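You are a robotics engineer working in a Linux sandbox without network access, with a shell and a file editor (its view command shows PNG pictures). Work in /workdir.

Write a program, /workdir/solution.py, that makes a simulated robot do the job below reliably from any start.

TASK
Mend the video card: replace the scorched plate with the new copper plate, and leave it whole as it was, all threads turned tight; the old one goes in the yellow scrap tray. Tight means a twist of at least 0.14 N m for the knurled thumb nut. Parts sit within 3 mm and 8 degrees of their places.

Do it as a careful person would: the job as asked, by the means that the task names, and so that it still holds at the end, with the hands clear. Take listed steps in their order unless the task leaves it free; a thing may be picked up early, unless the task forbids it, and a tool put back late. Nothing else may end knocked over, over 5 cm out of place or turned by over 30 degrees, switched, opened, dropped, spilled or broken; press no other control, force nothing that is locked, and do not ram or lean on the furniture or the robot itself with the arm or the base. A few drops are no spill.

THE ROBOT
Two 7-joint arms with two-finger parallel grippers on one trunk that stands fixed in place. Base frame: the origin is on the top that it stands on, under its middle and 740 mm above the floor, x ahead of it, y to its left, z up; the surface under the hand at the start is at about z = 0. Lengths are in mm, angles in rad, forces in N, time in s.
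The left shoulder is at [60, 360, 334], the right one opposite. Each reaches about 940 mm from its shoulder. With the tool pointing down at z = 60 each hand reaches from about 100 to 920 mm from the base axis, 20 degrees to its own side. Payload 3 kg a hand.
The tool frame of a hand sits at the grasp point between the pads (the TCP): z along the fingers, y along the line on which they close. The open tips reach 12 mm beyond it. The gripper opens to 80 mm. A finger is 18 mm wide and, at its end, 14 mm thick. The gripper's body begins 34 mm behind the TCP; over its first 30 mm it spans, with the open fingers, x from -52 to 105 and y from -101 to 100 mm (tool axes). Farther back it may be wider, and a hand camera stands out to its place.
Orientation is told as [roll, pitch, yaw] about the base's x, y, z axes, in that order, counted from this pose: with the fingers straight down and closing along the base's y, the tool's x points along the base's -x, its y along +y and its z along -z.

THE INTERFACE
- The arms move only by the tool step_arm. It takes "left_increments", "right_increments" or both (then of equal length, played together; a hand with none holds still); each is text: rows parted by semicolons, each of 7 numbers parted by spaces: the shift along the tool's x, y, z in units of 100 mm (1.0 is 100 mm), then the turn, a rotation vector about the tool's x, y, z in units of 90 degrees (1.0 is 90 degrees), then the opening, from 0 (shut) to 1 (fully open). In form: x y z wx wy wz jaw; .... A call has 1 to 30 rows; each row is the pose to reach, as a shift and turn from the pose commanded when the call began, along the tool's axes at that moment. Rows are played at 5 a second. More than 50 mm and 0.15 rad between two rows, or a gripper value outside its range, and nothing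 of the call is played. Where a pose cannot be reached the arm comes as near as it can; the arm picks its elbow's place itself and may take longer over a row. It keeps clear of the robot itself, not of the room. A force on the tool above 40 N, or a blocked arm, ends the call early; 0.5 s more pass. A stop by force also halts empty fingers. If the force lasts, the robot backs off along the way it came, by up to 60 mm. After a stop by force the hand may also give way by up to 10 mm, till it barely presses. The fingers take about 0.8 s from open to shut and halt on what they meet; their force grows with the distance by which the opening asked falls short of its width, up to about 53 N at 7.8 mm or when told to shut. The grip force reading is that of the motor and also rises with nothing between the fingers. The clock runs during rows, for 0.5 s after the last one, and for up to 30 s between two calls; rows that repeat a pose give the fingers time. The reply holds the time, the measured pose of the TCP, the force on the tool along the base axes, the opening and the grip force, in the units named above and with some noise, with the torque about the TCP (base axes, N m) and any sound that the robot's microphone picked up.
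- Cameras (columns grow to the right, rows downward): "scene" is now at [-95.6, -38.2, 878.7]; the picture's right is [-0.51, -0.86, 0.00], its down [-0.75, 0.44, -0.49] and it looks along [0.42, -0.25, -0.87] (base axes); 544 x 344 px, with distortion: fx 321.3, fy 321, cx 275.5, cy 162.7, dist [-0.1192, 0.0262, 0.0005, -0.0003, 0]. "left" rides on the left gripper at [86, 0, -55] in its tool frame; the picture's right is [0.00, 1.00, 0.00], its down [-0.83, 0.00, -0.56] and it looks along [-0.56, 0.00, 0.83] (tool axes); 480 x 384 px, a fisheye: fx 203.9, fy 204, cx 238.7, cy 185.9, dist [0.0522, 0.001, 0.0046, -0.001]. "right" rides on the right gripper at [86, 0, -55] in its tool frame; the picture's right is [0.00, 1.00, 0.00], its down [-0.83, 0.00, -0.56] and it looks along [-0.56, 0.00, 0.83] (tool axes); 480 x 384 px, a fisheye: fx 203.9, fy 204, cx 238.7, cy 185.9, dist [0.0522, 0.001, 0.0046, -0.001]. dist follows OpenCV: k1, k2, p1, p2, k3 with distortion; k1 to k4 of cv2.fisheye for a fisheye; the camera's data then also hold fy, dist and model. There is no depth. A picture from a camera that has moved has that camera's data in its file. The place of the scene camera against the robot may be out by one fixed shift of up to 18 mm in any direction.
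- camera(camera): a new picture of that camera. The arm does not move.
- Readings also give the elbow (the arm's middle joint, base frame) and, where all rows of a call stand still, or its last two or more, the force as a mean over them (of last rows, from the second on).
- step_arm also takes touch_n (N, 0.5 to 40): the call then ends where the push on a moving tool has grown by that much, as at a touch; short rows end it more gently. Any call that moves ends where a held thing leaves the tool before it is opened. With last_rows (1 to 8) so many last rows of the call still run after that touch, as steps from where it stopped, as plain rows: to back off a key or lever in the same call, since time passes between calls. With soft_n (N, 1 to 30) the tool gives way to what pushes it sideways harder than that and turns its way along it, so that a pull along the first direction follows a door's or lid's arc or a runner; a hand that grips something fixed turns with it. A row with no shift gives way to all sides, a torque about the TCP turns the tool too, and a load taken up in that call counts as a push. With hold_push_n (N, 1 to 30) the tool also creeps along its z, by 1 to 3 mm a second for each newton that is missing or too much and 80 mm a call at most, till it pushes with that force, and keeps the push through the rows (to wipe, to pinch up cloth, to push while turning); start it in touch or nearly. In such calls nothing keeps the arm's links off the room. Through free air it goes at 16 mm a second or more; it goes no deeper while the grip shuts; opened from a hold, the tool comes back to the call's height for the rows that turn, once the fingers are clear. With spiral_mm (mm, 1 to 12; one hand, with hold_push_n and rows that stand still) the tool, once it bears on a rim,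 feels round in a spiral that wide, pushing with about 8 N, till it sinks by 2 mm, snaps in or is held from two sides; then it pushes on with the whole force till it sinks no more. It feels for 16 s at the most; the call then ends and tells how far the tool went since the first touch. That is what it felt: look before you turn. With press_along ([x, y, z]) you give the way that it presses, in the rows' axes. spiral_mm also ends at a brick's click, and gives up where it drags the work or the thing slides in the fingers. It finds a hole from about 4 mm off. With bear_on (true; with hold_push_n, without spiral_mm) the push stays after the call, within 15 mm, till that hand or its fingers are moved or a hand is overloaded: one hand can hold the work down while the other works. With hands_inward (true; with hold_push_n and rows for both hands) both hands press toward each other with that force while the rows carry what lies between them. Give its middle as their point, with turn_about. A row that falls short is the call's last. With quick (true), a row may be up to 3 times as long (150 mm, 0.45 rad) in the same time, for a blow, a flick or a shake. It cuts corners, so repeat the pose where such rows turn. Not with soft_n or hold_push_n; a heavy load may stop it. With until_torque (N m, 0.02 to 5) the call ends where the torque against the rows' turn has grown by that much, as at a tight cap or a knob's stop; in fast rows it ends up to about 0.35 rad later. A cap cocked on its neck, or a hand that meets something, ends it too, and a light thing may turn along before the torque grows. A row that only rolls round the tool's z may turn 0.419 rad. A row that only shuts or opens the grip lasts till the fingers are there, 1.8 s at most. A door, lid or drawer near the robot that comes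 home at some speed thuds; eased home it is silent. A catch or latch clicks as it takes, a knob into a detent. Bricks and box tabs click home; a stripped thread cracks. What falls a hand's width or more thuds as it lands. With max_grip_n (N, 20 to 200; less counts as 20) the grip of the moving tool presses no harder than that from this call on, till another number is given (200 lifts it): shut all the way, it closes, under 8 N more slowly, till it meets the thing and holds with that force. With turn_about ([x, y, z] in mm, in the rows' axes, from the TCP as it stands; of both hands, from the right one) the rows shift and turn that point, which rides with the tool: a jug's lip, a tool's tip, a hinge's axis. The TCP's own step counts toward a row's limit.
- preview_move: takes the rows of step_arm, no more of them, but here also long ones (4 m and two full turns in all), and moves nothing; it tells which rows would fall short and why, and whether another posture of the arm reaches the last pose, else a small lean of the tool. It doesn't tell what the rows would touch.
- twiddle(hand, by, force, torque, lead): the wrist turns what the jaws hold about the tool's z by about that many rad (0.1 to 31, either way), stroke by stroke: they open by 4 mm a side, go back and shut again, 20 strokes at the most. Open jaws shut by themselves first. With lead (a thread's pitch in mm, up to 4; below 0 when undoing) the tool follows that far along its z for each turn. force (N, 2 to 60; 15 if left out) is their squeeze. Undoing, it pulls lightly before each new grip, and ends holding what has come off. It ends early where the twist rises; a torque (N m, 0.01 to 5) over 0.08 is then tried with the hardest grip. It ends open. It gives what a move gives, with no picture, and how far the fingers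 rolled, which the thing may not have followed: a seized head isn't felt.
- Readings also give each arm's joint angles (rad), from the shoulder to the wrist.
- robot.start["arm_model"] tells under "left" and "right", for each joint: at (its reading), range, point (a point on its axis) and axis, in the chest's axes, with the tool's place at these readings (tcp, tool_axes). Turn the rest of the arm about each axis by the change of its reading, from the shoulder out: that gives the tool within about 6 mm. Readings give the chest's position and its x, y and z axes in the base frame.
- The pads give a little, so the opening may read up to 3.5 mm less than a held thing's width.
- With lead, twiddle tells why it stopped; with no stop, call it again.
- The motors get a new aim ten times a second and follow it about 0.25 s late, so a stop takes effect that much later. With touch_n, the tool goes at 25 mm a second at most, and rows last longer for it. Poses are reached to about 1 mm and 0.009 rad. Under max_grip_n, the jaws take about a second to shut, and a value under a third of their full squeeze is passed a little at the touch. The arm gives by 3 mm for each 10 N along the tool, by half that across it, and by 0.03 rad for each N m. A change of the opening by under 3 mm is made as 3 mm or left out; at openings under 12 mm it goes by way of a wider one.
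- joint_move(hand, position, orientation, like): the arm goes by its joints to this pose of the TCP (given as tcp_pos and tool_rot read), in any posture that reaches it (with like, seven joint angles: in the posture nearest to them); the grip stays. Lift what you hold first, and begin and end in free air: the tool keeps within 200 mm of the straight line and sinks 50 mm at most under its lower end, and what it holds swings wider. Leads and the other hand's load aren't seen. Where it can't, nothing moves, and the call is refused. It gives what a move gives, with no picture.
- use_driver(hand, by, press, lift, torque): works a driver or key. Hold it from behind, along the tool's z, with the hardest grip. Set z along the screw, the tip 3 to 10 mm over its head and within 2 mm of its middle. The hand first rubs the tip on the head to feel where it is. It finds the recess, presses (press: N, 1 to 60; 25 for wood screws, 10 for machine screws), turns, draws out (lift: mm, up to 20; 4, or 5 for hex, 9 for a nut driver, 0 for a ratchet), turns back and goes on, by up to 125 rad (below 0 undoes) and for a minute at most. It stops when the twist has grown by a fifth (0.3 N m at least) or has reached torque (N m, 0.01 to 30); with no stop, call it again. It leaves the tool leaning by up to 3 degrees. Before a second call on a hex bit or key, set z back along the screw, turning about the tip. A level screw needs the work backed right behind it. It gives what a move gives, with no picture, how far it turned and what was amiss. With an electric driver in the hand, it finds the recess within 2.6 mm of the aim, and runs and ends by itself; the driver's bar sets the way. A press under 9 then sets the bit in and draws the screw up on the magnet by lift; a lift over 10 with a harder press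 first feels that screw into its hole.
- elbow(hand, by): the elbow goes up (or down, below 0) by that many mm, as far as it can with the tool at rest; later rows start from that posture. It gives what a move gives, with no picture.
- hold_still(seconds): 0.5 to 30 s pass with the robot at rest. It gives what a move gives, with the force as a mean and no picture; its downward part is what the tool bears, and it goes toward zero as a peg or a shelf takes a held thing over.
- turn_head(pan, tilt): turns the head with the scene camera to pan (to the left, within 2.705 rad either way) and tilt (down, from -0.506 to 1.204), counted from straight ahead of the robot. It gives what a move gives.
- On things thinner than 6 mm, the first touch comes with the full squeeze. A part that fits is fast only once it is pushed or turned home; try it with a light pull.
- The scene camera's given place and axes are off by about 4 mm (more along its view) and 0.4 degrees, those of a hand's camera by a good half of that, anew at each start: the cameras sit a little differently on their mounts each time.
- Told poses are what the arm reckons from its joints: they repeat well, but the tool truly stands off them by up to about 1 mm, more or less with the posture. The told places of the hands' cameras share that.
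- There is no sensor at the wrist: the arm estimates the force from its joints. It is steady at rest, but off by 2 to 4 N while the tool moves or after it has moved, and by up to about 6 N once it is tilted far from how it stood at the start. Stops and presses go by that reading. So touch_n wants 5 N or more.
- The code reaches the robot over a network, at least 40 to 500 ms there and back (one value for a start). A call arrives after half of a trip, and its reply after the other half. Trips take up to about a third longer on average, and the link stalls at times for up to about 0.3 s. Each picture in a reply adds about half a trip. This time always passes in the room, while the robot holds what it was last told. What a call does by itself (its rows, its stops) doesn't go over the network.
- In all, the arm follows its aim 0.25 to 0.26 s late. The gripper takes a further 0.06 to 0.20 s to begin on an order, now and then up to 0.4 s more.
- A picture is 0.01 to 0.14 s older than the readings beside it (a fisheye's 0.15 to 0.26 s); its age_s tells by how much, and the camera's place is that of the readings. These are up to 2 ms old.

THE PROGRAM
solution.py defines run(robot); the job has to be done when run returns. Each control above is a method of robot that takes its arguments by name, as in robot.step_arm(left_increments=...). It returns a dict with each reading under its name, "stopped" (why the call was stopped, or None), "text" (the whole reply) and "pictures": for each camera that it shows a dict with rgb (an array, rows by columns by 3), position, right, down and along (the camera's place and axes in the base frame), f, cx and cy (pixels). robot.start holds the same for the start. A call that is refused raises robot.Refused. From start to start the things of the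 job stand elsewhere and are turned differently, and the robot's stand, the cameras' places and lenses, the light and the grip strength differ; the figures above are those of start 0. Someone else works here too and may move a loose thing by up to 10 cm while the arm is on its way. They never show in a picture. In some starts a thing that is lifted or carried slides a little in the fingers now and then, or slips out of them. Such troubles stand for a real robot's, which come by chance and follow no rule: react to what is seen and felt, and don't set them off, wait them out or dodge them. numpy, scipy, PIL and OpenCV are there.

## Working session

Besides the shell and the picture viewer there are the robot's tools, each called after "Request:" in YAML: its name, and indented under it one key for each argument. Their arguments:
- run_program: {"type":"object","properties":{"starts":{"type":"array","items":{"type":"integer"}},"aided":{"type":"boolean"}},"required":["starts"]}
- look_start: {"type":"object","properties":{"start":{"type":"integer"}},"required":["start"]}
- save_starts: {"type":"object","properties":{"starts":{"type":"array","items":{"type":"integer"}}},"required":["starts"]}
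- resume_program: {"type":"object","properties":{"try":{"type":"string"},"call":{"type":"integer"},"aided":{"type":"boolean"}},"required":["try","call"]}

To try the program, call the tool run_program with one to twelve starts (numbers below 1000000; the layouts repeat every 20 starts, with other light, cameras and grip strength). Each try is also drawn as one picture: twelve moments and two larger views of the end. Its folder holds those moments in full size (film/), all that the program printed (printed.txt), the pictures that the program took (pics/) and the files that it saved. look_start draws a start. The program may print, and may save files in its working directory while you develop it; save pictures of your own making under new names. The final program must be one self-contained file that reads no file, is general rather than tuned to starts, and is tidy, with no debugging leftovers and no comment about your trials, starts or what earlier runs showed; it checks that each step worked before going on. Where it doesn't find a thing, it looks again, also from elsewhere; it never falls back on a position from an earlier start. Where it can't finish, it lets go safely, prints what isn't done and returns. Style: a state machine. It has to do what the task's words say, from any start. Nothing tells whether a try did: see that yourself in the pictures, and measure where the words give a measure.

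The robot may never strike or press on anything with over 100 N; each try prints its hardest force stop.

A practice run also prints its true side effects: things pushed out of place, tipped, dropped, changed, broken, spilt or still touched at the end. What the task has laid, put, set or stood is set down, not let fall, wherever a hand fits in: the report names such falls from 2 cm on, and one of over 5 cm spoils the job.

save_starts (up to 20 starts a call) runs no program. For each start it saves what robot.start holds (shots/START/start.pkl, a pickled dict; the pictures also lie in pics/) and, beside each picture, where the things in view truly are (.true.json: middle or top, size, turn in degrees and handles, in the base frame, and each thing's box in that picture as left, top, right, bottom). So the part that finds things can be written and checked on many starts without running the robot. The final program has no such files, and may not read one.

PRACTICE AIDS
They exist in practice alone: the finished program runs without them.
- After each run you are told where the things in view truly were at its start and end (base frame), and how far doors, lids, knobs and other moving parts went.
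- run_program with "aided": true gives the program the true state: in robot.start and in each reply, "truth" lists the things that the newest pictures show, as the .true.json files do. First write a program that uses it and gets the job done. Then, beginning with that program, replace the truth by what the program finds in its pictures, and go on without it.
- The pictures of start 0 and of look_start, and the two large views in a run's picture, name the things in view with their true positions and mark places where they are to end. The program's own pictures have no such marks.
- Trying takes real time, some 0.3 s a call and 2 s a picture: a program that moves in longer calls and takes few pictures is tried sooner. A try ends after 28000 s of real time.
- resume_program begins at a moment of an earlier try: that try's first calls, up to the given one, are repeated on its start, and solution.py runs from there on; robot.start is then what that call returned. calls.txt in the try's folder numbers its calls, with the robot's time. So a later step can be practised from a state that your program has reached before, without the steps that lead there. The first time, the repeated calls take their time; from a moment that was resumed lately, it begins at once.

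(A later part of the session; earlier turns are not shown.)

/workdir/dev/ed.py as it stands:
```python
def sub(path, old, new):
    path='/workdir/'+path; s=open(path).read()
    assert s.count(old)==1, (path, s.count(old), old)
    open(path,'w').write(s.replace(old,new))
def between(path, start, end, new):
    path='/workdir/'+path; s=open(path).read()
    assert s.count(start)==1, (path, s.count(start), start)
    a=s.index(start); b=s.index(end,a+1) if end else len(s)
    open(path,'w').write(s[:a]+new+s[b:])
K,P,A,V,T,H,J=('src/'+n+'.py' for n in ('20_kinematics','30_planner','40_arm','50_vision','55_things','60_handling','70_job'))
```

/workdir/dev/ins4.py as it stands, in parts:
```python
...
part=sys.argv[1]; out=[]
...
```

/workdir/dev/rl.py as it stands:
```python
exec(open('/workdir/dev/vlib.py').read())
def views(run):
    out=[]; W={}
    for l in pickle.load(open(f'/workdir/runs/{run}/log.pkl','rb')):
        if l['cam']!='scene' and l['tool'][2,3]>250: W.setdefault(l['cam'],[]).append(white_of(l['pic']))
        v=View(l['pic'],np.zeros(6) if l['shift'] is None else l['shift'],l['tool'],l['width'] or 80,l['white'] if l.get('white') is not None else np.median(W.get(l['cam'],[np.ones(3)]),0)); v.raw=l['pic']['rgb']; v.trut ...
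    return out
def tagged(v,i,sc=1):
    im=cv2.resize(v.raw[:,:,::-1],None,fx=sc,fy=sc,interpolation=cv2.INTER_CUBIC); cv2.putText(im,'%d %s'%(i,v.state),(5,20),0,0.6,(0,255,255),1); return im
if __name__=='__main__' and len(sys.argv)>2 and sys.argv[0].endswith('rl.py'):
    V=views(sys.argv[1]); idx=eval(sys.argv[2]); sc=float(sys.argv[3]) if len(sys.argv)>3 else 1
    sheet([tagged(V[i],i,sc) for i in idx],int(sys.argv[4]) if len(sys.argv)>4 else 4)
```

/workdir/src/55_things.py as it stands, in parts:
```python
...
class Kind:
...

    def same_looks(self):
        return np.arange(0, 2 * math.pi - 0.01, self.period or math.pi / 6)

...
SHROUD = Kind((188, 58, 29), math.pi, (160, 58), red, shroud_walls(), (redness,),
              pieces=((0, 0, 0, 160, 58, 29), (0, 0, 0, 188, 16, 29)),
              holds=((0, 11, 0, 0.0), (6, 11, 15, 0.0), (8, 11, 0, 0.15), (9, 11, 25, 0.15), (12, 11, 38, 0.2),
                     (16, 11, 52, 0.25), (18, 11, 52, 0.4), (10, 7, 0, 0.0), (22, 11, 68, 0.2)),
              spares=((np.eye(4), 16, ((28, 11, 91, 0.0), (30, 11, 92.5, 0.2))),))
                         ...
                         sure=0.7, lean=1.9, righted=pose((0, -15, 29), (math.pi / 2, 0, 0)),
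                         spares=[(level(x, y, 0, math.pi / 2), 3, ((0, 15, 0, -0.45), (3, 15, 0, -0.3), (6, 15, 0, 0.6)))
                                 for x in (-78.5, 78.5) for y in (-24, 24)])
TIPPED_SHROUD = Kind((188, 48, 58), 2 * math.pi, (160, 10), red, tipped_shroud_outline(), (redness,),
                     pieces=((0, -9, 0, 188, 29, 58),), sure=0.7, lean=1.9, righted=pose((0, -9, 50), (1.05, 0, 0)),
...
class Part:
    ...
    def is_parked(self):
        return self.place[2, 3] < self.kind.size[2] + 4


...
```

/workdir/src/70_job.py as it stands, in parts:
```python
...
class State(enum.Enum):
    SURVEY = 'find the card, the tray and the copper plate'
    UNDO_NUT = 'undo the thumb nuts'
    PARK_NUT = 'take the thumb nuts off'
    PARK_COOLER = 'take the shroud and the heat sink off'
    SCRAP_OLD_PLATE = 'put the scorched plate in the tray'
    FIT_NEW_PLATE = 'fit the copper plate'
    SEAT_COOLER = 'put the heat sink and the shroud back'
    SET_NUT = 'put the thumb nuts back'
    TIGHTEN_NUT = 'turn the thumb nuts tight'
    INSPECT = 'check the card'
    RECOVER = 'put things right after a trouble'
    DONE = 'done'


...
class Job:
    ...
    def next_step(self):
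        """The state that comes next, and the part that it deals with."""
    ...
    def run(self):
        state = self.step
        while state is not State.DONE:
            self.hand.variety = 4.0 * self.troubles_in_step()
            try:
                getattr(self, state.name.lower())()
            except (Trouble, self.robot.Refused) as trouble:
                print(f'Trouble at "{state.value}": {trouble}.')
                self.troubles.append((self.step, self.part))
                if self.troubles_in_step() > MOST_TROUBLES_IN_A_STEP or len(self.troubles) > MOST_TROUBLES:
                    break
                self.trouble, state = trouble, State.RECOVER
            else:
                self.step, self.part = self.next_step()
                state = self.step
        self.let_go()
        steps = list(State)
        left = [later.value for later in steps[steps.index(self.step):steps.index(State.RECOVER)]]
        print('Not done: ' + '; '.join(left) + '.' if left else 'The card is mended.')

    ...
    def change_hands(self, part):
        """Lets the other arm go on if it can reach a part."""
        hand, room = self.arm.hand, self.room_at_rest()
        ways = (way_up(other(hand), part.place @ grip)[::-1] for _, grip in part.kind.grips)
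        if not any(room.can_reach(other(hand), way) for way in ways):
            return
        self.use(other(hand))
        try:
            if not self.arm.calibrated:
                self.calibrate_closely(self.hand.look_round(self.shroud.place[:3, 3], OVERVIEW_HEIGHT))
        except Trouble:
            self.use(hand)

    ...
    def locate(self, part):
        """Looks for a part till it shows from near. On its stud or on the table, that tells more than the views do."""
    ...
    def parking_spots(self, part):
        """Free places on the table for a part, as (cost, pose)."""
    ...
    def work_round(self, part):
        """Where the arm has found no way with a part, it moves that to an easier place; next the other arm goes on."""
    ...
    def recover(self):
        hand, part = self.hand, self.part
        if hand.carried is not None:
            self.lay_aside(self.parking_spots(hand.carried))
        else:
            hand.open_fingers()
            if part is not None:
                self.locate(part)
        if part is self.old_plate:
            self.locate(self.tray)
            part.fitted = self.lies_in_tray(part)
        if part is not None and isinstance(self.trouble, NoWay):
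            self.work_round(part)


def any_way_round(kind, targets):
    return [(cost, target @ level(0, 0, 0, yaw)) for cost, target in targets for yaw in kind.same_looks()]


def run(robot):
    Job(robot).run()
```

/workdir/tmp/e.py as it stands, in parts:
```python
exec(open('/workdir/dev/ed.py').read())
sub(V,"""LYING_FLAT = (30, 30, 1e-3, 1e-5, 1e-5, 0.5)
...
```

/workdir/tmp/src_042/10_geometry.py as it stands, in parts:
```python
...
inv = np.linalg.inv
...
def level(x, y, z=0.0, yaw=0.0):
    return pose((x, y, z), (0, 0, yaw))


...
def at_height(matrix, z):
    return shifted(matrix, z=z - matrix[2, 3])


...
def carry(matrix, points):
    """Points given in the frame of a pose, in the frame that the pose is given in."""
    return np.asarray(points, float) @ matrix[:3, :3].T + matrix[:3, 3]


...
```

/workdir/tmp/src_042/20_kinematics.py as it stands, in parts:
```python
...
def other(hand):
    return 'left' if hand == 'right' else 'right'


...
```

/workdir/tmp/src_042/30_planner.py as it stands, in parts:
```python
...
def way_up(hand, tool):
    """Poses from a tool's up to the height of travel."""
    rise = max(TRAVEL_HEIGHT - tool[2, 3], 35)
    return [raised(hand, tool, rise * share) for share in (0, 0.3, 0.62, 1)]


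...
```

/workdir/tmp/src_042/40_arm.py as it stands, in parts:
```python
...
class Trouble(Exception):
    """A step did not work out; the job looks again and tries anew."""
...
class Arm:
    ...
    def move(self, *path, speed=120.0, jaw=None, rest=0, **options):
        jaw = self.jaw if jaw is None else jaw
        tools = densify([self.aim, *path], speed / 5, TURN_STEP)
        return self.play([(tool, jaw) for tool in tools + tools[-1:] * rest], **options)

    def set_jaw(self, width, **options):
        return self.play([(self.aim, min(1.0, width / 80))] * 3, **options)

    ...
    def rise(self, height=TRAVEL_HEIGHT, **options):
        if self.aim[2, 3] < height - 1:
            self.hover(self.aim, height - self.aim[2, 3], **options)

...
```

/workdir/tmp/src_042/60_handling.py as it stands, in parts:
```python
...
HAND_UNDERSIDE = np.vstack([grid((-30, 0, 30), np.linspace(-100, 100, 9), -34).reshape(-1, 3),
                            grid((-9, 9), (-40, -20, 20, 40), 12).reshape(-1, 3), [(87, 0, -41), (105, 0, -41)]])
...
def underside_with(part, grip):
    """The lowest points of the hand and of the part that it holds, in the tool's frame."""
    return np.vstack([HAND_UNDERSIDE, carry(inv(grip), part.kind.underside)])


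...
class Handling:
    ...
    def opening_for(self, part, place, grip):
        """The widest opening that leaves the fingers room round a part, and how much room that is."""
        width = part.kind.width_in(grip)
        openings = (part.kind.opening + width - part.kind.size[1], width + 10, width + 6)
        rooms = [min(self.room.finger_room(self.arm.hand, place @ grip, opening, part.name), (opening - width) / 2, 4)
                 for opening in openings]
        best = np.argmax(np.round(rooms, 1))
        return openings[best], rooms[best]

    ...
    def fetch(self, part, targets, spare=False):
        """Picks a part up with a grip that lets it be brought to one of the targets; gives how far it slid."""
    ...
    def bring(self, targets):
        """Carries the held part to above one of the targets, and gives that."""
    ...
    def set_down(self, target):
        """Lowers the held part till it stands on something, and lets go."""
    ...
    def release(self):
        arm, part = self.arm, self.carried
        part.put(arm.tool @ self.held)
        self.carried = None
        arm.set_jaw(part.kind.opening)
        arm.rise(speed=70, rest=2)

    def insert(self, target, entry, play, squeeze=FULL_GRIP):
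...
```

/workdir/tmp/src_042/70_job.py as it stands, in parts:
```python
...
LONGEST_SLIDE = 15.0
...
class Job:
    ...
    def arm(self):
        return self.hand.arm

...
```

```bash
cd /workdir; cat src/30_planner.py; cat dev/dry.py; cat dev/tail.py; cat dev/build.sh
```

```text
# ----------------------------------------------------------------------------- keeping clear

COLUMNS = np.array([(66.0, -354.0), (66.0, 354.0)])
COLUMN_KEEP_OUT = 98.5
MAST_BAR = Box(level(-16, 0, 104), (178, 54, 18))
BASE_FEET = [Box(level(-30, y, 80), (130, 150, 80)) for y in (-360, 360)]
NEAR_BALLS, FAR_BALLS, MOVING_BALLS, HAND_BALLS = BALL_LINK <= 2, BALL_LINK >= 4, BALL_LINK >= 2, BALL_LINK == 7
SELF_PAIRS = (BALL_LINK[NEAR_BALLS, None] < 2) | (BALL_LINK[FAR_BALLS] > 4)
SELF_MARGINS = np.choose(BALL_LINK[FAR_BALLS] - 4, (32, 11, 0, 19))
SELF_GAPS = BALL_RADIUS[NEAR_BALLS, None] + BALL_RADIUS[FAR_BALLS] + SELF_MARGINS
UNSEEN_HEIGHT = 285.0
WORK_RADIUS = 550.0
TRAVEL_HEIGHT = 115.0
TRAVEL_TILT = 0.68
AMPLE_SLACK = 16.0
ROUTE_MARGINS = (15, 10, 4)
WRIST_ROOM = 206.0
COLUMN_ROOM = 235.0
JOINT_WEIGHTS = np.array([1, 1, 1, 1, 0.7, 0.7, 0.25])


def cheapest_first(options):
    return sorted(options, key=lambda option: option[0])


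def distances(a, b):
    square = (a * a).sum(-1)[..., :, None] + (b * b).sum(-1)[..., None, :] - 2 * a @ np.swapaxes(b, -1, -2)
    return np.sqrt(np.maximum(square, 0))


def mast_distance(points):
    x, y, z = np.moveaxis(points, -1, 0)
    radius = np.hypot(x, y)
    foot = np.hypot(np.maximum(radius - 50, 0), np.maximum(z - 48, 0))
    neck = np.hypot(np.maximum(radius - 40, 0), np.maximum(z - 120, 0))
    pole = np.hypot(x + 0.22 * np.maximum(z - 100, 0), y) - 28
    return np.minimum(np.minimum(foot, neck), np.minimum(pole, MAST_BAR.distance(points)))


def leaned(tool, towards, angle):
    """A tool's pose turned about its grasp point so that its back moves towards a level direction."""
    axis = np.cross((0, 0, 1), towards)
    return pose(tool[:3, 3], max(angle, 0.0) * axis / max(norm(axis), 1e-9)) @ level(*-tool[:3, 3]) @ tool


def raised(hand, tool, rise):
    """A tool's pose lifted, and righted if it lies very flat.

    It first keeps to the plane of its pads. Near the arm's own column it moves out once it is clear,
    and leans to give the wrist room.
    """
    tool = shifted(tool, *-tool[:2, 1] * tool[2, 1] / (1.01 - tool[2, 1] ** 2) * np.clip(rise, 0, 35))
    away = (tool[:3, 3] - shoulder(hand)) * (1, 1, 0)
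    top = shifted(tool, *away[:2] / norm(away) * np.clip(min(rise - 35, COLUMN_ROOM - norm(away)), 0, None), rise)
    top = leaned(top, top[:3, 2], (tilt_of(top) - TRAVEL_TILT) * np.clip(rise / 35, 0, 1))
    out = (carry(top, (0, 0, -TOOL_LENGTH)) - shoulder(hand)) * (1, 1, 0)
    return leaned(top, out, min(min(rise, top[2, 3] - 70) / 100, (WRIST_ROOM - norm(out)) / TOOL_LENGTH))


def way_up(hand, tool):
    """Poses from a tool's up to the height of travel."""
    rise = max(TRAVEL_HEIGHT - tool[2, 3], 35)
    return [raised(hand, tool, rise * share) for share in (0, 0.3, 0.62, 1)]


def unsteadiness(hand, postures, tools):
    """The cost of coming near a singular posture low over the table: there the force readings run wild."""
    low = [tool[2, 3] < TRAVEL_HEIGHT - 20 for tool in tools]
    if not any(low):
        return 0.0
    jacobians = jacobian_of(*link_frames(follow(hand, postures, tools)[:, low]))
    return 500 * np.maximum(0.055 - np.linalg.svd(jacobians, compute_uv=False)[..., -1].min(-1), 0)


@dataclasses.dataclass
class Load:
    """What a hand carries: its points in the tool's frame, the tool's pose when it is level, how far it may lean."""

    points: np.ndarray
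    upright: np.ndarray
    lean: float


NO_LOAD = Load(np.zeros((0, 3)), FINGERS_DOWN, 0.75)


class Room:
    """What the arms keep clear of: the robot itself, the table and the things seen on it.

    Away from the place of work, and everywhere until that has been seen, they stay high.
    """

    def __init__(self):
        self.work = None
        self.tall = []
        self.low = {}
        self.joints = {}
        self.load = NO_LOAD
        self.trail = {hand: np.zeros((0, 7)) for hand in SIDE}

    @contextlib.contextmanager
    def carrying(self, kind, grip):
        self.load = Load(carry(inv(grip), kind.body), pose(turn=turn_of(grip)), kind.lean)
        try:
            yield
        finally:
            self.load = NO_LOAD

    def tall_slack(self, balls, radius):
        """By how many mm balls are clear of the robot's fixed parts and the tall things, beyond the margins."""
        parts = [mast_distance(balls) - 7]
        parts += [np.maximum(norm(balls[..., :2] - column, axis=-1) - COLUMN_KEEP_OUT, balls[..., 2] - 190)
                  for column in COLUMNS]
        parts += [foot.distance(balls) - 20 for foot in BASE_FEET]
        parts += [solid.distance(balls) - 8 for solid in self.tall]
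        return (np.minimum.reduce(parts) - radius).min(-1)

    def fixed_slack(self, balls, radius):
        """The same for all that doesn't move."""
        underside = balls[..., 2] - radius
        seen = -1000.0 if self.work is None else WORK_RADIUS - norm(balls[..., :2] - self.work, axis=-1) - radius
        parts = [np.maximum(underside - UNSEEN_HEIGHT, seen), 4 * (underside - 12)]
        parts += [5 * (solid.distance(balls) - radius) for solid in self.low.values()]
        return np.minimum(np.minimum.reduce(parts).min(-1), self.tall_slack(balls, radius))

    def pieces(self, but=None):
        return [piece for name, solid in self.low.items() if name != but for piece in solid.pieces]

    def finger_room(self, hand, tool, opening, but):
        """By how many mm the open fingers miss the table and all things but one as they come down to a pose."""
        fingers = np.vstack([(FINGER + (0, opening / 2, 0)) * (1, side, 1) for side in (1, -1)])
        points = carry_each([raised(hand, tool, rise) for rise in (1, 10, 20)], fingers)
        return min(points[..., 2].min(), *(piece.distance(points).min() for piece in self.pieces(but)))

    def hand_slack(self, tools):
        return self.fixed_slack(carry_each(tools, BALL_CENTRE[HAND_BALLS]), BALL_RADIUS[HAND_BALLS])

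    def slack(self, hand, joints, travelling=False):
        """By how many mm postures are clear of everything, beyond the margins."""
        joints = np.asarray(joints, float)
        load = self.load
        balls, held = arm_shape(hand, np.nan_to_num(joints), np.vstack([load.upright[2, :3], (0, 0, 0), load.points]))
        moving, radius = balls[..., MOVING_BALLS, :], BALL_RADIUS[MOVING_BALLS]
        own = distances(balls[..., NEAR_BALLS, :], balls[..., FAR_BALLS, :]) - SELF_GAPS
        partner = arm_shape(other(hand), self.joints[other(hand)])[0]
        ends = np.sort(200 * np.minimum(joints - JOINT_LOW, JOINT_HIGH - joints) - 8, -1)
        parts = [
            ends[..., 0] if travelling else np.maximum(ends[..., 0], np.minimum(ends[..., 1] - 10, 9)),
            100 * (joints[..., 3] - 0.5),
            own[..., SELF_PAIRS].min(-1),
            ((distances(moving, partner) - BALL_RADIUS).min(-1) - radius - 25).min(-1),
            self.fixed_slack(moving, radius),
        ]
        if travelling:
            up, tcp = held[..., 0, 2] - held[..., 1, 2], held[..., 1, :]
            parts += [self.fixed_slack(held[..., 1:, :], np.r_[20.0, np.zeros(len(load.points))])]
            parts += [3 * (tcp[..., 2] - TRAVEL_HEIGHT + 12), 200 * (load.lean - np.arccos(np.clip(up, -1, 1)))]
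            parts += [solid.distance(tcp) - 55 for solid in self.tall]
        return np.where(np.isnan(joints).any(-1), -1000.0, np.minimum.reduce(parts))

    def slack_along(self, hand, postures, tools):
        return self.slack(hand, follow(hand, postures, tools)).min(-1)

    def starts_for(self, hand, tools, most=24):
        """Postures at the first of close tool poses that can follow the rest, with their least slack."""
        postures = postures_at(hand, tools[0])
        postures = postures[np.abs(postures[:, 2]) < 2.3]
        slack = self.slack(hand, postures, travelling=True)
        postures, slack = postures[slack > 0], slack[slack > 0]
        keep = np.unique(np.linspace(0, len(postures) - 1, min(most, len(postures))).astype(int))
        postures, slack = postures[keep], slack[keep]
        if len(postures) and len(tools) > 1:
            slack = np.minimum(slack, self.slack_along(hand, postures, tools[1:]))
        return postures[slack > 0], slack[slack > 0]

    def plans(self, hand, options, wanted, from_here=False):
        """The best of the (cost, path, detail) options, which come cheapest first, as (posture, path, detail)."""
        joints, found, merits, effort = self.joints[hand], [], [], 0
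        least = -4.0 if from_here else 0.0
        for cost, path, detail in options:
            better = sum(merit > AMPLE_SLACK - cost - 3 for merit in merits)
            if better >= wanted or effort > (25 if better else 60 if found else 120):
                break
            tools = densify(path, 30, 0.3)
            if self.hand_slack(tools or path).min() <= least:
                continue
            effort += 1
            if from_here:
                postures, slack = joints[None], self.slack_along(hand, [joints], tools)
            else:
                postures, slack = self.starts_for(hand, path[:1] + tools)
            if len(slack) and slack.max() > least:
                merit = np.minimum(slack, AMPLE_SLACK) + 0.02 * np.minimum(slack, 60) - cost
                merit -= unsteadiness(hand, postures, tools)
                merits.append(merit.max())
                losses = 1.5 * np.abs(postures - joints) @ JOINT_WEIGHTS - merit
                found += [(loss, (posture, path, detail)) for loss, posture in zip(losses, postures)]
        return [plan for _, plan in cheapest_first(found)]

    def can_stand(self, hand, tool):
        return self.hand_slack([tool])[0] > 0 and (self.slack(hand, postures_at(hand, tool, 0.08)) > 0).any()

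    def can_reach(self, hand, path):
        """Whether the arm can follow a path that begins at the height of travel."""
        return self.hand_slack(path).min() > 0 and len(self.starts_for(hand, path[:1] + densify(path, 30, 0.3))[0]) > 0

    def free_ones(self, hand, postures, margin):
        return postures[self.slack(hand, postures, travelling=True) > margin + 1]

    def free_between(self, hand, a, b, margin):
        span = np.abs(b - a).max()
        share = np.linspace(0, 1, 3 + int(span / 0.04))
        slack = self.slack(hand, a + share[:, None] * (b - a), travelling=True)
        near_ends = np.minimum(min(slack[0] - 2, 0) + 40 * span * share,
                               min(slack[-1] - 2, 0) + 40 * span * (1 - share))
        return (slack >= np.minimum(near_ends, margin)).all()

    def waypoints(self, hand, start, goal, seed):
        """Free postures round two ends and between them, the more and the farther out the higher the seed."""
        chance = np.random.default_rng(seed)
        ends = [tool_pose(hand, start), tool_pose(hand, goal)]
        ways = [(0, 0, 1)] + [(math.cos(yaw), math.sin(yaw), 0.3) for yaw in np.arange(8) * math.pi / 4 + seed]
        groups = [(3, follow(hand, [end], [shifted(tool, *30 * i * np.array(way)) for i in range(1, 9)])[0, 1::2])
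                  for end, tool in zip((start, goal), ends) for way in ways]
        for end in (start, goal):
            groups += [(12, end + chance.normal(0, spread, (150, 7))) for spread in (0.1, 0.25)]
        between, load = [], self.load
        for share in chance.random(80 + 80 * seed):
            position = ends[0][:3, 3] + share * (ends[1] - ends[0])[:3, 3] + chance.normal(0, 140 + 40 * seed, 3)
            position[2] = max(position[2] if load is NO_LOAD or seed else 0, TRAVEL_HEIGHT + 50 * chance.random())
            lean = chance.normal(0, (load.lean / 3, load.lean / 3, 0))
            tool = pose(position, lean) @ level(0, 0, 0, 7 * chance.random()) @ load.upright
            between.append(postures_at(hand, tool, 0.1))
        between = chance.permutation(np.concatenate(between))[:1200 + 1200 * seed]
        if tilt_of(load.upright) < load.lean / 4:
            between[:, 6] = start[6] + chance.uniform(-0.2, 1.2, len(between)) * (goal - start)[6]
            between[:, 6] += chance.normal(0, 0.4 + 0.3 * seed, len(between))
        groups.append((220 + 120 * seed, between))
        return np.concatenate([self.free_ones(hand, group, ROUTE_MARGINS[seed])[:count] for count, group in groups])

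    def remember(self, hand, postures):
        """Adds the postures of a route to the arm's trail, so that a narrow way is found again."""
        for posture in postures:
            if not (np.abs(self.trail[hand][-3:] - posture).max(-1) < 0.03).any():
                self.trail[hand] = np.vstack([self.trail[hand][-200:], posture])

    def route(self, hand, start, goal, seed=0):
        """Postures that lead from one to another by straight joint moves, or None."""
        margin = ROUTE_MARGINS[seed]
        if seed == 0 and self.free_between(hand, start, goal, margin):
            self.remember(hand, (start, goal))
            return [goal]
        trail = self.free_ones(hand, self.trail[hand], margin - 6)
        nodes = np.vstack([start, goal, trail, self.waypoints(hand, start, goal, seed)])
        length = norm((nodes[:, None] - nodes) * JOINT_WEIGHTS, axis=-1)
        cost = length + 0.3 * length ** 2 + 0.3
        steps = 2 + np.arange(len(trail) - 1)
        cost[steps, steps + 1] = cost[steps + 1, steps] = cost[steps, steps + 1] / (1 + 4 * seed)
        cost[0, 1] = 0
        free = set()
        for _ in range(600):
            before = dijkstra(cost, indices=0, return_predecessors=True)[1]
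            if before[1] < 0:
                return None
            chain = [1]
            while chain[0] != 0:
                chain.insert(0, before[chain[0]])
            edges = [edge for edge in zip(chain, chain[1:]) if edge not in free]
            for i, j in edges:
                if self.free_between(hand, nodes[i], nodes[j], margin):
                    free.add((i, j))
                else:
                    cost[i, j] = cost[j, i] = 0
            if free.issuperset(edges):
                self.remember(hand, nodes[chain])
                return list(nodes[chain[1:]])
        return None

    def height_under(self, points, margin):
        """The top of the highest low thing near each point."""
        tops = [np.where(solid.ground_distance(points) < margin, solid.top, 0.0) for solid in self.low.values()]
        return np.maximum.reduce(tops + [np.zeros(points.shape[:-1])])

    def skim(self, path, underside):
        """A path's poses, each set as low as lets points of the tool's frame pass over the things on the table."""
        tools = path[:1] + densify(path, 20, 0.2)
        points = carry_each(tools, underside)
        lifts = (np.maximum(self.height_under(points, 30) + 11, 38) - points[..., 2]).max(-1)
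        heights = np.array([tool[2, 3] for tool in tools]) + lifts
        steps = np.arange(len(tools))
        heights = (heights - 15 * np.abs(steps[:, None] - steps)).max(-1)
        return [at_height(tool, z) for tool, z in zip(tools, heights)]


"""Offline dry run of the planning for a layout."""
exec(open('/workdir/dev/t12.py').read().split("if __name__")[0])
import inspect,os
class Bot:
    class Refused(Exception): pass
    def __init__(s,i): s.start=pickle.load(open(f'/workdir/shots/{i}/start.pkl','rb'))
OUT=[]; SWITCH=[True]
def say(*a): OUT.append(' '.join(str(x) for x in a))
def fam(q): return ('F+' if q[4]>1.7 else 'F-' if q[4]<-1.7 else 'n')
def play(self,rows,**o):
    tools=densify([self.tool]+[t for t,_ in rows],30,0.3)
    c=follow(self.hand,[self.joints],tools)[0]
    self.minslack=min(getattr(self,'minslack',99),self.room.slack(self.hand,c).min())
    if np.isnan(c[-1]).any():
        k=np.isnan(c[:,0]).argmax(); say('SHORT',[f.function for f in inspect.stack()[1:5]],'%d/%d'%(k,len(c)),tools[k][:3,3].round(),c[k-1] if k else self.joints)
        if k: self.joints=self.room.joints[self.hand]=c[k-1]; self.tool=tools[k-1]
        self.aim=self.tool.copy(); return False
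    self.joints=self.room.joints[self.hand]=c[-1]; self.aim,self.jaw=rows[-1]; self.tool=self.aim.copy(); self.stopped=None
    return True
def hop(self,q):
    self.joints=self.room.joints[self.hand]=q; self.aim=tool_pose(self.hand,q); self.tool=self.aim.copy(); self.hops=getattr(self,'hops',0)+1; return True
Arm.play,Arm.hop,Arm.can_follow,Arm.look=play,hop,(lambda s,p:True),(lambda s:type("V",(),dict(tool=s.tool.copy())))
Kind.fit=lambda s,v,p,*a,**k:(p,1.0)
Handling.holds=lambda s:True
Handling.slide=lambda s:0.0
def set_down(s,t): s.arm.move(t@inv(s.held)); s.release()
def insert(s,t,*a): s.arm.move(t@inv(s.held)); return True
Job.as_seen=lambda s,v,seat:seat
Kind.fit_held=lambda s,v,p:(p,1.0)
Handling.set_down,Handling.insert=set_down,insert
_lifts=Handling.lifts
def lifts(s,*a): say('HIGH'); return _lifts(s,*a)
Handling.lifts=lifts
def make(i,force=None):
    room,card,L=room_for(i); job=Job(Bot(i)); R=job.room
    def colour(views,c,points):
        p=carry(inv(card),points); m=(p[...,0]>-310)|(p[...,1]<-75); m&=(p[...,1]>-340)&(p[...,1]<400)&(p[...,0]<440)
        for f in [Box(level(10, y, 80), (210, 190, 80)) for y in (-360, 360)]: m&=f.ground_distance(points)>0
        m&=np.min([s.ground_distance(points) for s in room.tall[:1]+[Box(card,(262,86,1)),Box(tray,(104,104,1)),Box(L['copper plate']@level(39,0),(150,70,1))]],0)>0
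        m&=norm(points[...,:2],axis=-1)>55
        return m[None]*1.0
    globals()['colour_at']=colour
    tray=card@level(288,121,24)
    def survey():
        for arm in job.arms.values(): arm.rise(345)
        job.use(min(SIDE,key=lambda h:norm(card[:3,3]-shoulder(h))))
        job.hand.look_round(card[:3,3],OVERVIEW_HEIGHT)
        R.tall=room.tall; job.tray.begin_at(tray); job.new_plate.begin_at(shifted(at_height(L['copper plate'],19),*eval(os.environ.get('PL','0,0')))); job.note_card(card)
        R.low['holder']=Box(at_height(L['copper plate'],13)@level(39,0),(150,70,13),((0,0,-8,150,70,5),(-39,0,0,24,24,13),(39,0,0,24,24,13)))
        e={h:round(job.ease(h),1) for h in SIDE}; best=force or max(SIDE,key=e.get); say(e)
        if best!=job.arm.hand: job.use(best); job.hand.look_round(card[:3,3],OVERVIEW_HEIGHT)
        say('low views',len(job.hand.look_round(card[:3,3],TRAVEL_HEIGHT+5)))
        job.surveyed=True
    def undo():
        g,s=job.hand.take_up_turning(job.part,-1); say('stroke %.1f tilt %.2f'%(s,tilt_of(g))); a=job.arm; a.play([(t,0) for t in rolled(a.aim,s,9)])
        job.part.put(a.tool@inv(g)); job.hand.take_hold(job.part,g)
    def tighten():
        g,s=job.hand.take_up_turning(job.part,1); say('stroke %.1f tilt %.2f'%(s,tilt_of(g))); job.part.put(job.part.home); job.part.tight=True
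    job.survey,job.undo_nut,job.tighten_nut=survey,undo,tighten
    return job,card
def dry(i,force=None,until=None,verbose=True):
    job,card=make(i,force); state=State.SURVEY; short=[]; failed=None
    while state is not State.DONE and state is not until:
        t0=time.time(); OUT.clear(); part=job.part; name=state.name+(str(job.nuts.index(part)) if 'NUT' in state.name else '')
        for a in job.arms.values(): a.hops=0; a.minslack=99
        try: getattr(job,state.name.lower())(); state,job.part=job.next_step()
        except Trouble as e:
            print(i,job.arm.hand,name,part and part.name,'TROUBLE',e,*OUT,'%.0fs'%(time.time()-t0),flush=True)
            job.step=state; job.troubles.append((state,part))
            if job.troubles.count((state,part))>(2 if SWITCH[0] else 0) or job.hand.carried is not None: break
            for a in job.arms.values(): a.calibrated=True
            job.work_round(part); short.append('<'+job.arm.hand+'>'); continue
        line='%s %s hops %d slack %.0f %.0fs'%(name,fam(job.arm.joints),job.arm.hops,job.arm.minslack,time.time()-t0)
        if verbose: print(i,job.arm.hand,line,*OUT,rep(inv(card)@part.place)[[0,1,5]].round() if 'PARK' in name else '',flush=True)
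        short.append('!'*('HIGH' in OUT)+'S'*any('SHORT' in o for o in OUT)+'%s/%d/%.0f/%.0fs'%(fam(job.arm.joints),job.arm.hops,job.arm.minslack,time.time()-t0))
    if not verbose: print(i,job.arm.hand,state.name,*short,flush=True)
    return job,card
if __name__=='__main__' and sys.argv[0].endswith('dry.py'):
    for a in sys.argv[1].split(','):
        dry(int(a.rstrip('lr')),{'l':'left','r':'right'}.get(a[-1]),verbose=len(sys.argv)>2)


# ---- development tracing
import pickle, time, traceback
np.set_printoptions(linewidth=220, suppress=True, precision=2)
FITS, LOG, TR = [], [], open('trace.txt', 'w')
def rep(m): return np.r_[m[:3, 3], np.degrees(turn_of(m))].round(2)
def trace(*a): print(*a, file=TR, flush=True)
class Spy:
    def __init__(self, robot):
        self.r, self.start, self.Refused, self.n, self.clock, self.truth = robot, robot.start, robot.Refused, 0, 0, {}
        self.cpu = time.process_time()
    def __getattr__(self, name):
        f = getattr(self.r, name)
        def call(**k):
            self.n += 1
            if self.clock > TIME_CAP: raise SystemError('time cap')
            t_before = self.clock + time.process_time() - self.cpu
            try: r = f(**k)
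            except self.Refused as e:
                trace('   #%d' % self.n, name, 'REFUSED', np.array(k.get('like', [])), np.array(k.get('position', [])), str(e)[:200]); raise
            self.clock = r.get('clock', self.clock); self.cpu = time.process_time()
            T = r.get('truth') or []
            T = [t for t in (T if isinstance(T, list) else T['things']) if 'centre' in t]
            if name == 'camera':
                arm = JOB.arms.get(k['camera'])
                LOG.append(dict(n=self.n, cam=k['camera'], pic=r['pictures'][k['camera']], truth=T, state=STATE[0], tool=arm and arm.tool.copy(), width=arm and arm.width, shift=arm and arm.lens_shift.copy(), white=arm and np.median(arm.whites, 0)))
                trace('   #%d picture %d' % (self.n, len(LOG) - 1), '; '.join('%s %s y%s t%s' % (t['name'].split()[0] if 'plate' in t['name'] else t['name'].split()[-1], t['centre'], t['yaw'], t['tilt']) for t in T if any(w in t['name'] for w in WATCH[0])))
            elif name == 'preview_move':
                if 'short' in r['text']: trace('   #%d preview' % self.n, r['text'][:230])
            else:
                h = k.get('hand') or ('left' if 'left_increments' in k else 'right')
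                opt = {a: b for a, b in k.items() if 'incr' not in a and a not in ('hand', 'position', 'orientation', 'like', 'press_along')}
                rows = k.get(h + '_increments', '').count(';') + 1
                extra = ' | '.join(l for l in r['text'].split('\n') if not l.startswith(('left', 'right', 'chest', 'head', 'clock')))[:260]
                trace('   #%d t%.0f %s %s' % (self.n, self.clock, h[0], 'rows%d' % rows if name == 'step_arm' else name), opt or '', r[h + '_tcp_pos'], r[h + '_tool_rot'], 'F', r[h + '_force'], 'Mz', r[h + '_moment'][2], 'w', r[h + '_grip_width'], np.array(r[h + '_joint angles']), 'dev %.2f' % np.abs(np.array(k['like']) - r[h + '_joint angles']).max() if name == 'joint_move' else '', extra)
            return r
        return call
STATE, WATCH = [''], [()]
def wrap_method(cls, name, before=None, after=None):
    f = getattr(cls, name)
    def g(self, *a, **k):
        if before: before(self, *a, **k)
        t0 = time.process_time()
        r = f(self, *a, **k)
        if after: after(self, r, time.process_time() - t0, *a, **k)
        return r
    setattr(cls, name, g)
for _s in State:
    if hasattr(Job, _s.name.lower()):
        def _b(self, _s=_s):
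            STATE[0] = _s.name; trace('==', _s.name, self.part and self.part.name, self.arm.hand, 't%.0f' % self.robot.clock)
            if _s.name == 'RECOVER': return
            WATCH[0] = ('nut',) if 'NUT' in _s.name else ('shroud', 'sink', 'fan') if 'COOLER' in _s.name else ('scorched', 'tray') if 'OLD' in _s.name else ('copper',) if 'NEW' in _s.name else ()
        wrap_method(Job, _s.name.lower(), _b)
KINDS = {id(v): k for k, v in globals().items() if isinstance(v, Kind)}
wrap_method(Kind, 'fit', after=lambda s, r, t, views, place, *a, **k: (trace('  fit', KINDS[id(s)], len(views), rep(r[0]), 'q%.2f' % r[1], 'moved', rep(inv(place) @ r[0])), FITS.append((KINDS[id(s)], len(LOG), len(views), place, a, r))))
wrap_method(Room, 'plans', after=lambda s, r, t, *a, **k: trace('  plans', len(r), '%.1fs' % t, *([r[0][0], 'slack %.1f' % s.slack_along(a[0], [r[0][0]], r[0][1][:1] + densify(r[0][1], 30, 0.3))[0]] if r else [])))
wrap_method(Handling, 'slide', after=lambda s, r, t: trace('  slide %.2f' % r, rep(s.held)))
wrap_method(Handling, 'insert', after=lambda s, r, t, target, *a: trace('  insert', True, 'over %.2f' % s.height_over(target), rep(inv(target) @ s.arm.tool @ s.held)))
wrap_method(Job, 'calibrate', after=lambda s, r, t, *a: trace('  calibrated', r is not None and rep(r), s.arm.lens_shift * [1, 1, 1, 1000, 1000, 1000]))
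wrap_method(Job, 'ease', after=lambda s, r, t, h: trace('  ease', h, round(r, 1), '%.1fs' % t))
_leaf = find_leaflet
def find_leaflet(views, card):
    r = _leaf(views, card); trace('  leaflet', None if r is None else rep(r @ level(0, 96.5))); return r
_print = print
def print(*a, **k):
    _print(*a, **k)
    if 'file' not in k: _print('PRINT', *a, file=TR, flush=True)
def run(robot):
    global JOB
    spy = Spy(robot); JOB = Job(spy)
    try: JOB.run()
    except Exception:
        trace(traceback.format_exc()); _print(traceback.format_exc()[-600:])
    finally:
        pickle.dump(LOG, open('log.pkl', 'wb')); pickle.dump(FITS, open('fits.pkl', 'wb')); _print('end t%.0f calls %d' % (spy.clock, spy.n))
MOST_TROUBLES_IN_A_STEP = 8
TIME_CAP = 3000
#!/bin/bash
# build.sh dev|final [extra files]
cd /workdir; mode=$1; shift
if [ $mode = final ]; then cat src/*.py > solution.py; else cat src/*.py dev/tail.py "$@" > solution.py; fi
python3 -m py_compile solution.py && wc -l solution.py
```

```bash
cd /workdir; cat dev/fallen.py; ls runs | tail -30; ls runs/042_start106 runs/042_start106/film | head -60; grep -n "^==\|PRINT" runs/042_start106/trace.txt | head -40
```

```text
"""sightings of the shroud in logged recover views"""
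exec(open('/workdir/dev/rl.py').read().split("if __name__")[0])
class Bot:
    class Refused(Exception): pass
    start=pickle.load(open('/workdir/shots/2/start.pkl','rb'))
KN={id(v):k for k,v in list(globals().items()) if isinstance(v,Kind)}
_fit=Kind.fit; Q={}
def fit(s,*a,**k):
    r=_fit(s,*a,**k); Q[id(r[0])]=(r[1],r[0]); return r
Kind.fit=fit
def tr(v,name): return next((t for t in v.truth if name in t['name']),None)
for run in sys.argv[1].split(','):
    V=views(run); job=Job(Bot()); t=next(tr(v,'shroud') for v in V[1:] if tr(v,'shroud'))
    job.note_card(level(*t['centre'][:2],0,math.radians(t['yaw'])))
    for n in job.nuts: job.room.low.pop(n.name)
    idx=[i for i,v in enumerate(V) if v.state=='RECOVER']; done=0
    while idx and done<3:
        grp=[i for i in idx[:4] if norm(V[i].tool[:3,3]-V[idx[0]].tool[:3,3])<15]; idx=idx[len(grp):]
        t=next((tr(V[i],'shroud') for i in grp if tr(V[i],'shroud')),None)
        if t is None or norm(np.array(t['centre'][:2])-V[grp[0]].tool[:2,3])>200: continue
        done+=1; t0=time.time(); high=V[grp[0]].tool[2,3]>250
        near=level(*(np.array(t['centre'][:2])+(30,-20)),90,math.radians(t['yaw'])+0.3)
        S=job.sightings(job.shroud,[V[i] for i in grp],near,400 if high else 70)
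        print(run,grp,'high' if high else 'low','truth',t['centre'],t['yaw'],t['tilt'],'%.0fs'%(time.time()-t0))
        for k,p in S[:2]: print('     ',KN[id(k)],rep(p),'q%.2f'%Q[id(p)][0])
        best={}
        print('      ',end='')
        Q.clear(); print(flush=True)
040_start125
040_start130
040_start135
040_start136
040_start54
040_start57
041_start106
041_start107
041_start109
041_start113
041_start118
041_start119
041_start122
041_start124
041_start125
041_start130
041_start135
041_start136
042_start106
042_start107
042_start113
042_start118
042_start119
042_start122
042_start124
042_start125
042_start130
042_start131
042_start135
042_start136
runs/042_start106:
calls.txt
film
film.png
fits.pkl
log.pkl
pics
printed.txt
solution.py
trace.txt

runs/042_start106/film:
00_0s.png
01_30s.png
02_71s.png
03_99s.png
04_141s.png
05_213s.png
06_301s.png
07_418s.png
08_574s.png
09_674s.png
10_790s.png
11_896s.png
1:== SURVEY None right t0
54:== UNDO_NUT first nut left t59
88:== PARK_NUT first nut left t148
99:== UNDO_NUT second nut left t166
137:== PARK_NUT second nut left t266
146:== PARK_COOLER shroud left t279
164:PRINT Trouble at "take the shroud and the heat sink off": the shroud slipped out of the fingers.
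165:== RECOVER shroud left t305
315:PRINT Trouble at "put things right after a trouble": the shroud is not to be seen.
316:== RECOVER shroud left t372
466:PRINT Trouble at "put things right after a trouble": the shroud is not to be seen.
467:== RECOVER shroud left t434
654:PRINT Trouble at "put things right after a trouble": the shroud is not to be seen.
655:== RECOVER shroud left t527
849:PRINT Trouble at "put things right after a trouble": the shroud is not to be seen.
850:== RECOVER shroud left t627
1006:PRINT Trouble at "put things right after a trouble": the shroud is not to be seen.
1007:== RECOVER shroud left t686
1167:PRINT Trouble at "put things right after a trouble": the shroud is not to be seen.
1168:== RECOVER shroud left t757
1319:PRINT Trouble at "put things right after a trouble": the shroud is not to be seen.
1320:== RECOVER shroud left t823
1477:PRINT Trouble at "put things right after a trouble": the shroud is not to be seen.
1481:PRINT Not done: take the shroud and the heat sink off; put the scorched plate in the tray; fit the copper plate; put the heat sink and the shroud back; put the thumb nuts back; turn the thumb nuts tight; check the card.
```

```bash
cd /workdir; cat > tmp/e1.py <<'EOF'
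exec(open('/workdir/dev/ed.py').read())
sub(J, """    RECOVER = 'put things right after a trouble'
""", """    RECOVER = 'put things right after a trouble'
    RIGHT_SHROUD = 'roll the fallen shroud back onto its feet'
""")
sub(J, """                self.step, self.part = self.next_step()
                state = self.step
""", """                self.step, self.part = self.next_step()
                state = self.step if self.shroud.kind is SHROUD else State.RIGHT_SHROUD
""")
sub(J, """        ways = (way_up(other(hand), part.place @ grip)[::-1] for _, grip in part.kind.grips)
""", """        ways = (way_up(other(hand), part.place @ grip)[::-1] for _, grip in part.kind.grips + part.kind.spare_grips)
""")
sub(J, """            self.work_round(part)

""", """            self.work_round(part)

    def right_shroud(self):
        hand, shroud, kind = self.hand, self.shroud, self.shroud.kind
        spots = [(cost, at_height(spot, 0) @ kind.righted) for cost, spot in self.parking_spots(shroud)]
        spots = any_way_round(kind, spots)
        if hand.fetch(shroud, spots, spare=True) > LONGEST_SLIDE:
            raise Trouble('the shroud slid in the fingers')
        hand.set_down(hand.bring(spots))
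        self.locate(shroud)
        if shroud.kinds.index(shroud.kind) >= shroud.kinds.index(kind):
            raise Trouble('the shroud rolled back')

""")
sub(T, """        return self.place[2, 3] < self.kind.size[2] + 4
""", """        return self.kind.righted is None and self.place[2, 3] < self.kind.size[2] + 4
""")
sub(H, """        arm.set_jaw(part.kind.opening)
        arm.rise(speed=70, rest=2)
""", """        arm.set_jaw(part.kind.opening_round(self.width))
        if part.kind.righted is not None:
            arm.move(arm.aim @ level(0, 0, -25), speed=25)
        arm.rise(speed=70, rest=2)
""")
sub(H, "openings = (part.kind.opening + width - part.kind.size[1], width + 10, width + 6)", "openings = (part.kind.opening_round(width), width + 10, width + 6)")
sub(T, """    def same_looks(self):
""", """    def opening_round(self, width):
        return self.opening + width - self.size[1]

    def same_looks(self):
""")
sub(H, '''    """The lowest points of the hand and of the part that it holds, in the tool's frame."""
    return np.vstack([HAND_UNDERSIDE, carry(inv(grip), part.kind.underside)])''', '''    """The points of the hand and of the part that it holds which may come lowest, in the tool's frame."""
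    return np.vstack([HAND_UNDERSIDE, carry(inv(grip), part.kind.body)])''')
sub(T, """                         spares=[(level(x, y, 0, math.pi / 2), 3, ((0, 15, 0, -0.45), (3, 15, 0, -0.3), (6, 15, 0, 0.6)))
                                 for x in (-78.5, 78.5) for y in (-24, 24)])""", """                         spares=[(level(x, y, 0, math.pi / 2), 3, ((0, 15, 0, -0.45), (3, 15, 0, -0.3),
                                                                   (6, 15, 0, 0.6)))
                                 for x in (-78.5, 78.5) for y in (-24, 24)])""")
EOF
python3 tmp/e1.py; dev/build.sh dev; cat dev/rl.py | head -50; grep -n "^==\|PRINT" runs/034_start1/trace.txt | head -20; grep -n "picture" runs/034_start1/trace.txt | sed -n 18,40p | cut -c1-200
```

```text
2403 solution.py
exec(open('/workdir/dev/vlib.py').read())
def views(run):
    out=[]; W={}
    for l in pickle.load(open(f'/workdir/runs/{run}/log.pkl','rb')):
        if l['cam']!='scene' and l['tool'][2,3]>250: W.setdefault(l['cam'],[]).append(white_of(l['pic']))
        v=View(l['pic'],np.zeros(6) if l['shift'] is None else l['shift'],l['tool'],l['width'] or 80,l['white'] if l.get('white') is not None else np.median(W.get(l['cam'],[np.ones(3)]),0)); v.raw=l['pic']['rgb']; v.truth=l['truth']; v.state=l['state']; v.n=l['n']; out.append(v)
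    return out
def tagged(v,i,sc=1):
    im=cv2.resize(v.raw[:,:,::-1],None,fx=sc,fy=sc,interpolation=cv2.INTER_CUBIC); cv2.putText(im,'%d %s'%(i,v.state),(5,20),0,0.6,(0,255,255),1); return im
if __name__=='__main__' and len(sys.argv)>2 and sys.argv[0].endswith('rl.py'):
    V=views(sys.argv[1]); idx=eval(sys.argv[2]); sc=float(sys.argv[3]) if len(sys.argv)>3 else 1
    sheet([tagged(V[i],i,sc) for i in idx],int(sys.argv[4]) if len(sys.argv)>4 else 4)
1:== SURVEY None right t0
55:== UNDO_NUT first nut right t71
123:== PARK_NUT first nut right t292
134:== UNDO_NUT second nut right t313
169:== PARK_NUT second nut right t413
178:== PARK_COOLER shroud right t430
211:== PARK_COOLER heat sink right t479
233:== SCRAP_OLD_PLATE scorched plate right t515
258:== FIT_NEW_PLATE copper plate right t549
292:== SEAT_COOLER heat sink right t597
330:== SEAT_COOLER shroud right t659
351:PRINT practice drop at row 6 of 11
353:PRINT Trouble at "put the heat sink and the shroud back": the shroud slipped out of the fingers.
354:== RECOVER shroud right t691
499:PRINT Trouble at "put things right after a trouble": the shroud is not to be seen.
500:== RECOVER shroud right t810
642:PRINT Trouble at "put things right after a trouble": the shroud is not to be seen.
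643:== RECOVER shroud right t930
771:PRINT Trouble at "put things right after a trouble": the shroud is not to be seen.
772:== RECOVER shroud right t1034
215:   #185 picture 17 sink [246.0, -280.0, 30.0] y-90.0 t0; fan [245.0, -247.0, 42.0] y-90.0 t0; fan [246.0, -313.0, 42.0] y-90.0 t0; shroud [349.0, -266.0, 15.0] y-90.0 t0
222:   #191 picture 18 sink [244.0, -280.0, 87.0] y-90.0 t0; fan [244.0, -247.0, 99.0] y-90.0 t0; fan [244.0, -313.0, 99.0] y-90.0 t0; shroud [349.0, -266.0, 15.0] y-90.0 t0
231:   #198 picture 19 sink [290.0, -41.0, 10.0] y0.0 t0; fan [257.0, -41.0, 22.0] y0.0 t0; fan [323.0, -41.0, 22.0] y0.0 t0; shroud [349.0, -266.0, 15.0] y-90.0 t0
238:   #203 picture 20 scorched [245.0, -280.0, 17.0] y-90.0 t0; tray [366.0, -568.0, 12.0] y-90.0 t0
245:   #209 picture 21 scorched [244.0, -279.0, 41.0] y-90.0 t0; tray [366.0, -568.0, 12.0] y-90.0 t0
250:   #212 picture 22 scorched [363.0, -567.0, 41.0] y-90.0 t0; tray [366.0, -568.0, 12.0] y-90.0 t0
256:   #217 picture 23 scorched [363.0, -566.0, 7.0] y-90.0 t0; tray [366.0, -568.0, 12.0] y-90.0 t0
267:   #226 picture 24 copper [211.0, -490.0, 16.0] y-105.0 t0
274:   #232 picture 25 copper [211.0, -490.0, 41.0] y-106.0 t0
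279:   #235 picture 26 copper [244.0, -281.0, 62.0] y-90.0 t0
290:   #243 picture 27 copper [245.0, -280.0, 17.0] y-90.0 t0
303:   #254 picture 28 sink [290.0, -41.0, 10.0] y0.0 t0; fan [257.0, -41.0, 22.0] y0.0 t0; fan [323.0, -41.0, 22.0] y0.0 t0; shroud [349.0, -266.0, 15.0] y-90.0 t0
310:   #260 picture 29 sink [290.0, -42.0, 48.0] y0.0 t0; fan [257.0, -42.0, 60.0] y0.0 t0; fan [323.0, -42.0, 60.0] y0.0 t0; shroud [349.0, -266.0, 15.0] y-90.0 t0
319:   #266 picture 30 sink [244.0, -282.0, 87.0] y-90.0 t0; fan [244.0, -249.0, 99.0] y-90.0 t0; fan [244.0, -315.0, 99.0] y-90.0 t0; shroud [349.0, -266.0, 15.0] y-90.0 t0
328:   #272 picture 31 sink [245.0, -279.0, 30.0] y-90.0 t0; fan [245.0, -246.0, 42.0] y-90.0 t0; fan [245.0, -312.0, 42.0] y-90.0 t0; shroud [349.0, -266.0, 15.0] y-90.0 t0
340:   #282 picture 32 sink [245.0, -279.0, 30.0] y-90.0 t0; fan [245.0, -246.0, 42.0] y-90.0 t0; fan [245.0, -312.0, 42.0] y-90.0 t0; shroud [349.0, -266.0, 15.0] y-90.0 t0
347:   #288 picture 33 sink [245.0, -279.0, 30.0] y-90.0 t0; fan [245.0, -246.0, 42.0] y-90.0 t0; fan [245.0, -312.0, 42.0] y-90.0 t0; shroud [349.0, -266.0, 52.0] y-90.0 t0
369:   #305 picture 34 sink [245.0, -279.0, 30.0] y-90.0 t0; fan [245.0, -246.0, 42.0] y-90.0 t0; fan [245.0, -312.0, 42.0] y-90.0 t0; shroud [345.0, -274.0, 29.0] y-104.0 t90
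375:   #311 picture 35 sink [245.0, -279.0, 30.0] y-90.0 t0; fan [245.0, -246.0, 42.0] y-90.0 t0; fan [245.0, -312.0, 42.0] y-90.0 t0; shroud [345.0, -274.0, 29.0] y-104.0 t90
381:   #317 picture 36 sink [245.0, -279.0, 30.0] y-90.0 t0; fan [245.0, -246.0, 42.0] y-90.0 t0; fan [245.0, -312.0, 42.0] y-90.0 t0; shroud [345.0, -274.0, 29.0] y-104.0 t90
387:   #323 picture 37 sink [245.0, -279.0, 30.0] y-90.0 t0; fan [245.0, -246.0, 42.0] y-90.0 t0; fan [245.0, -312.0, 42.0] y-90.0 t0; shroud [345.0, -274.0, 29.0] y-104.0 t90
411:   #335 picture 38 sink [245.0, -279.0, 30.0] y-90.0 t0; fan [245.0, -246.0, 42.0] y-90.0 t0; fan [245.0, -312.0, 42.0] y-90.0 t0; shroud [345.0, -274.0, 29.0] y-104.0 t90
415:   #339 picture 39 sink [245.0, -279.0, 30.0] y-90.0 t0; fan [245.0, -246.0, 42.0] y-90.0 t0; fan [245.0, -312.0, 42.0] y-90.0 t0; shroud [345.0, -274.0, 29.0] y-104.0 t90
```

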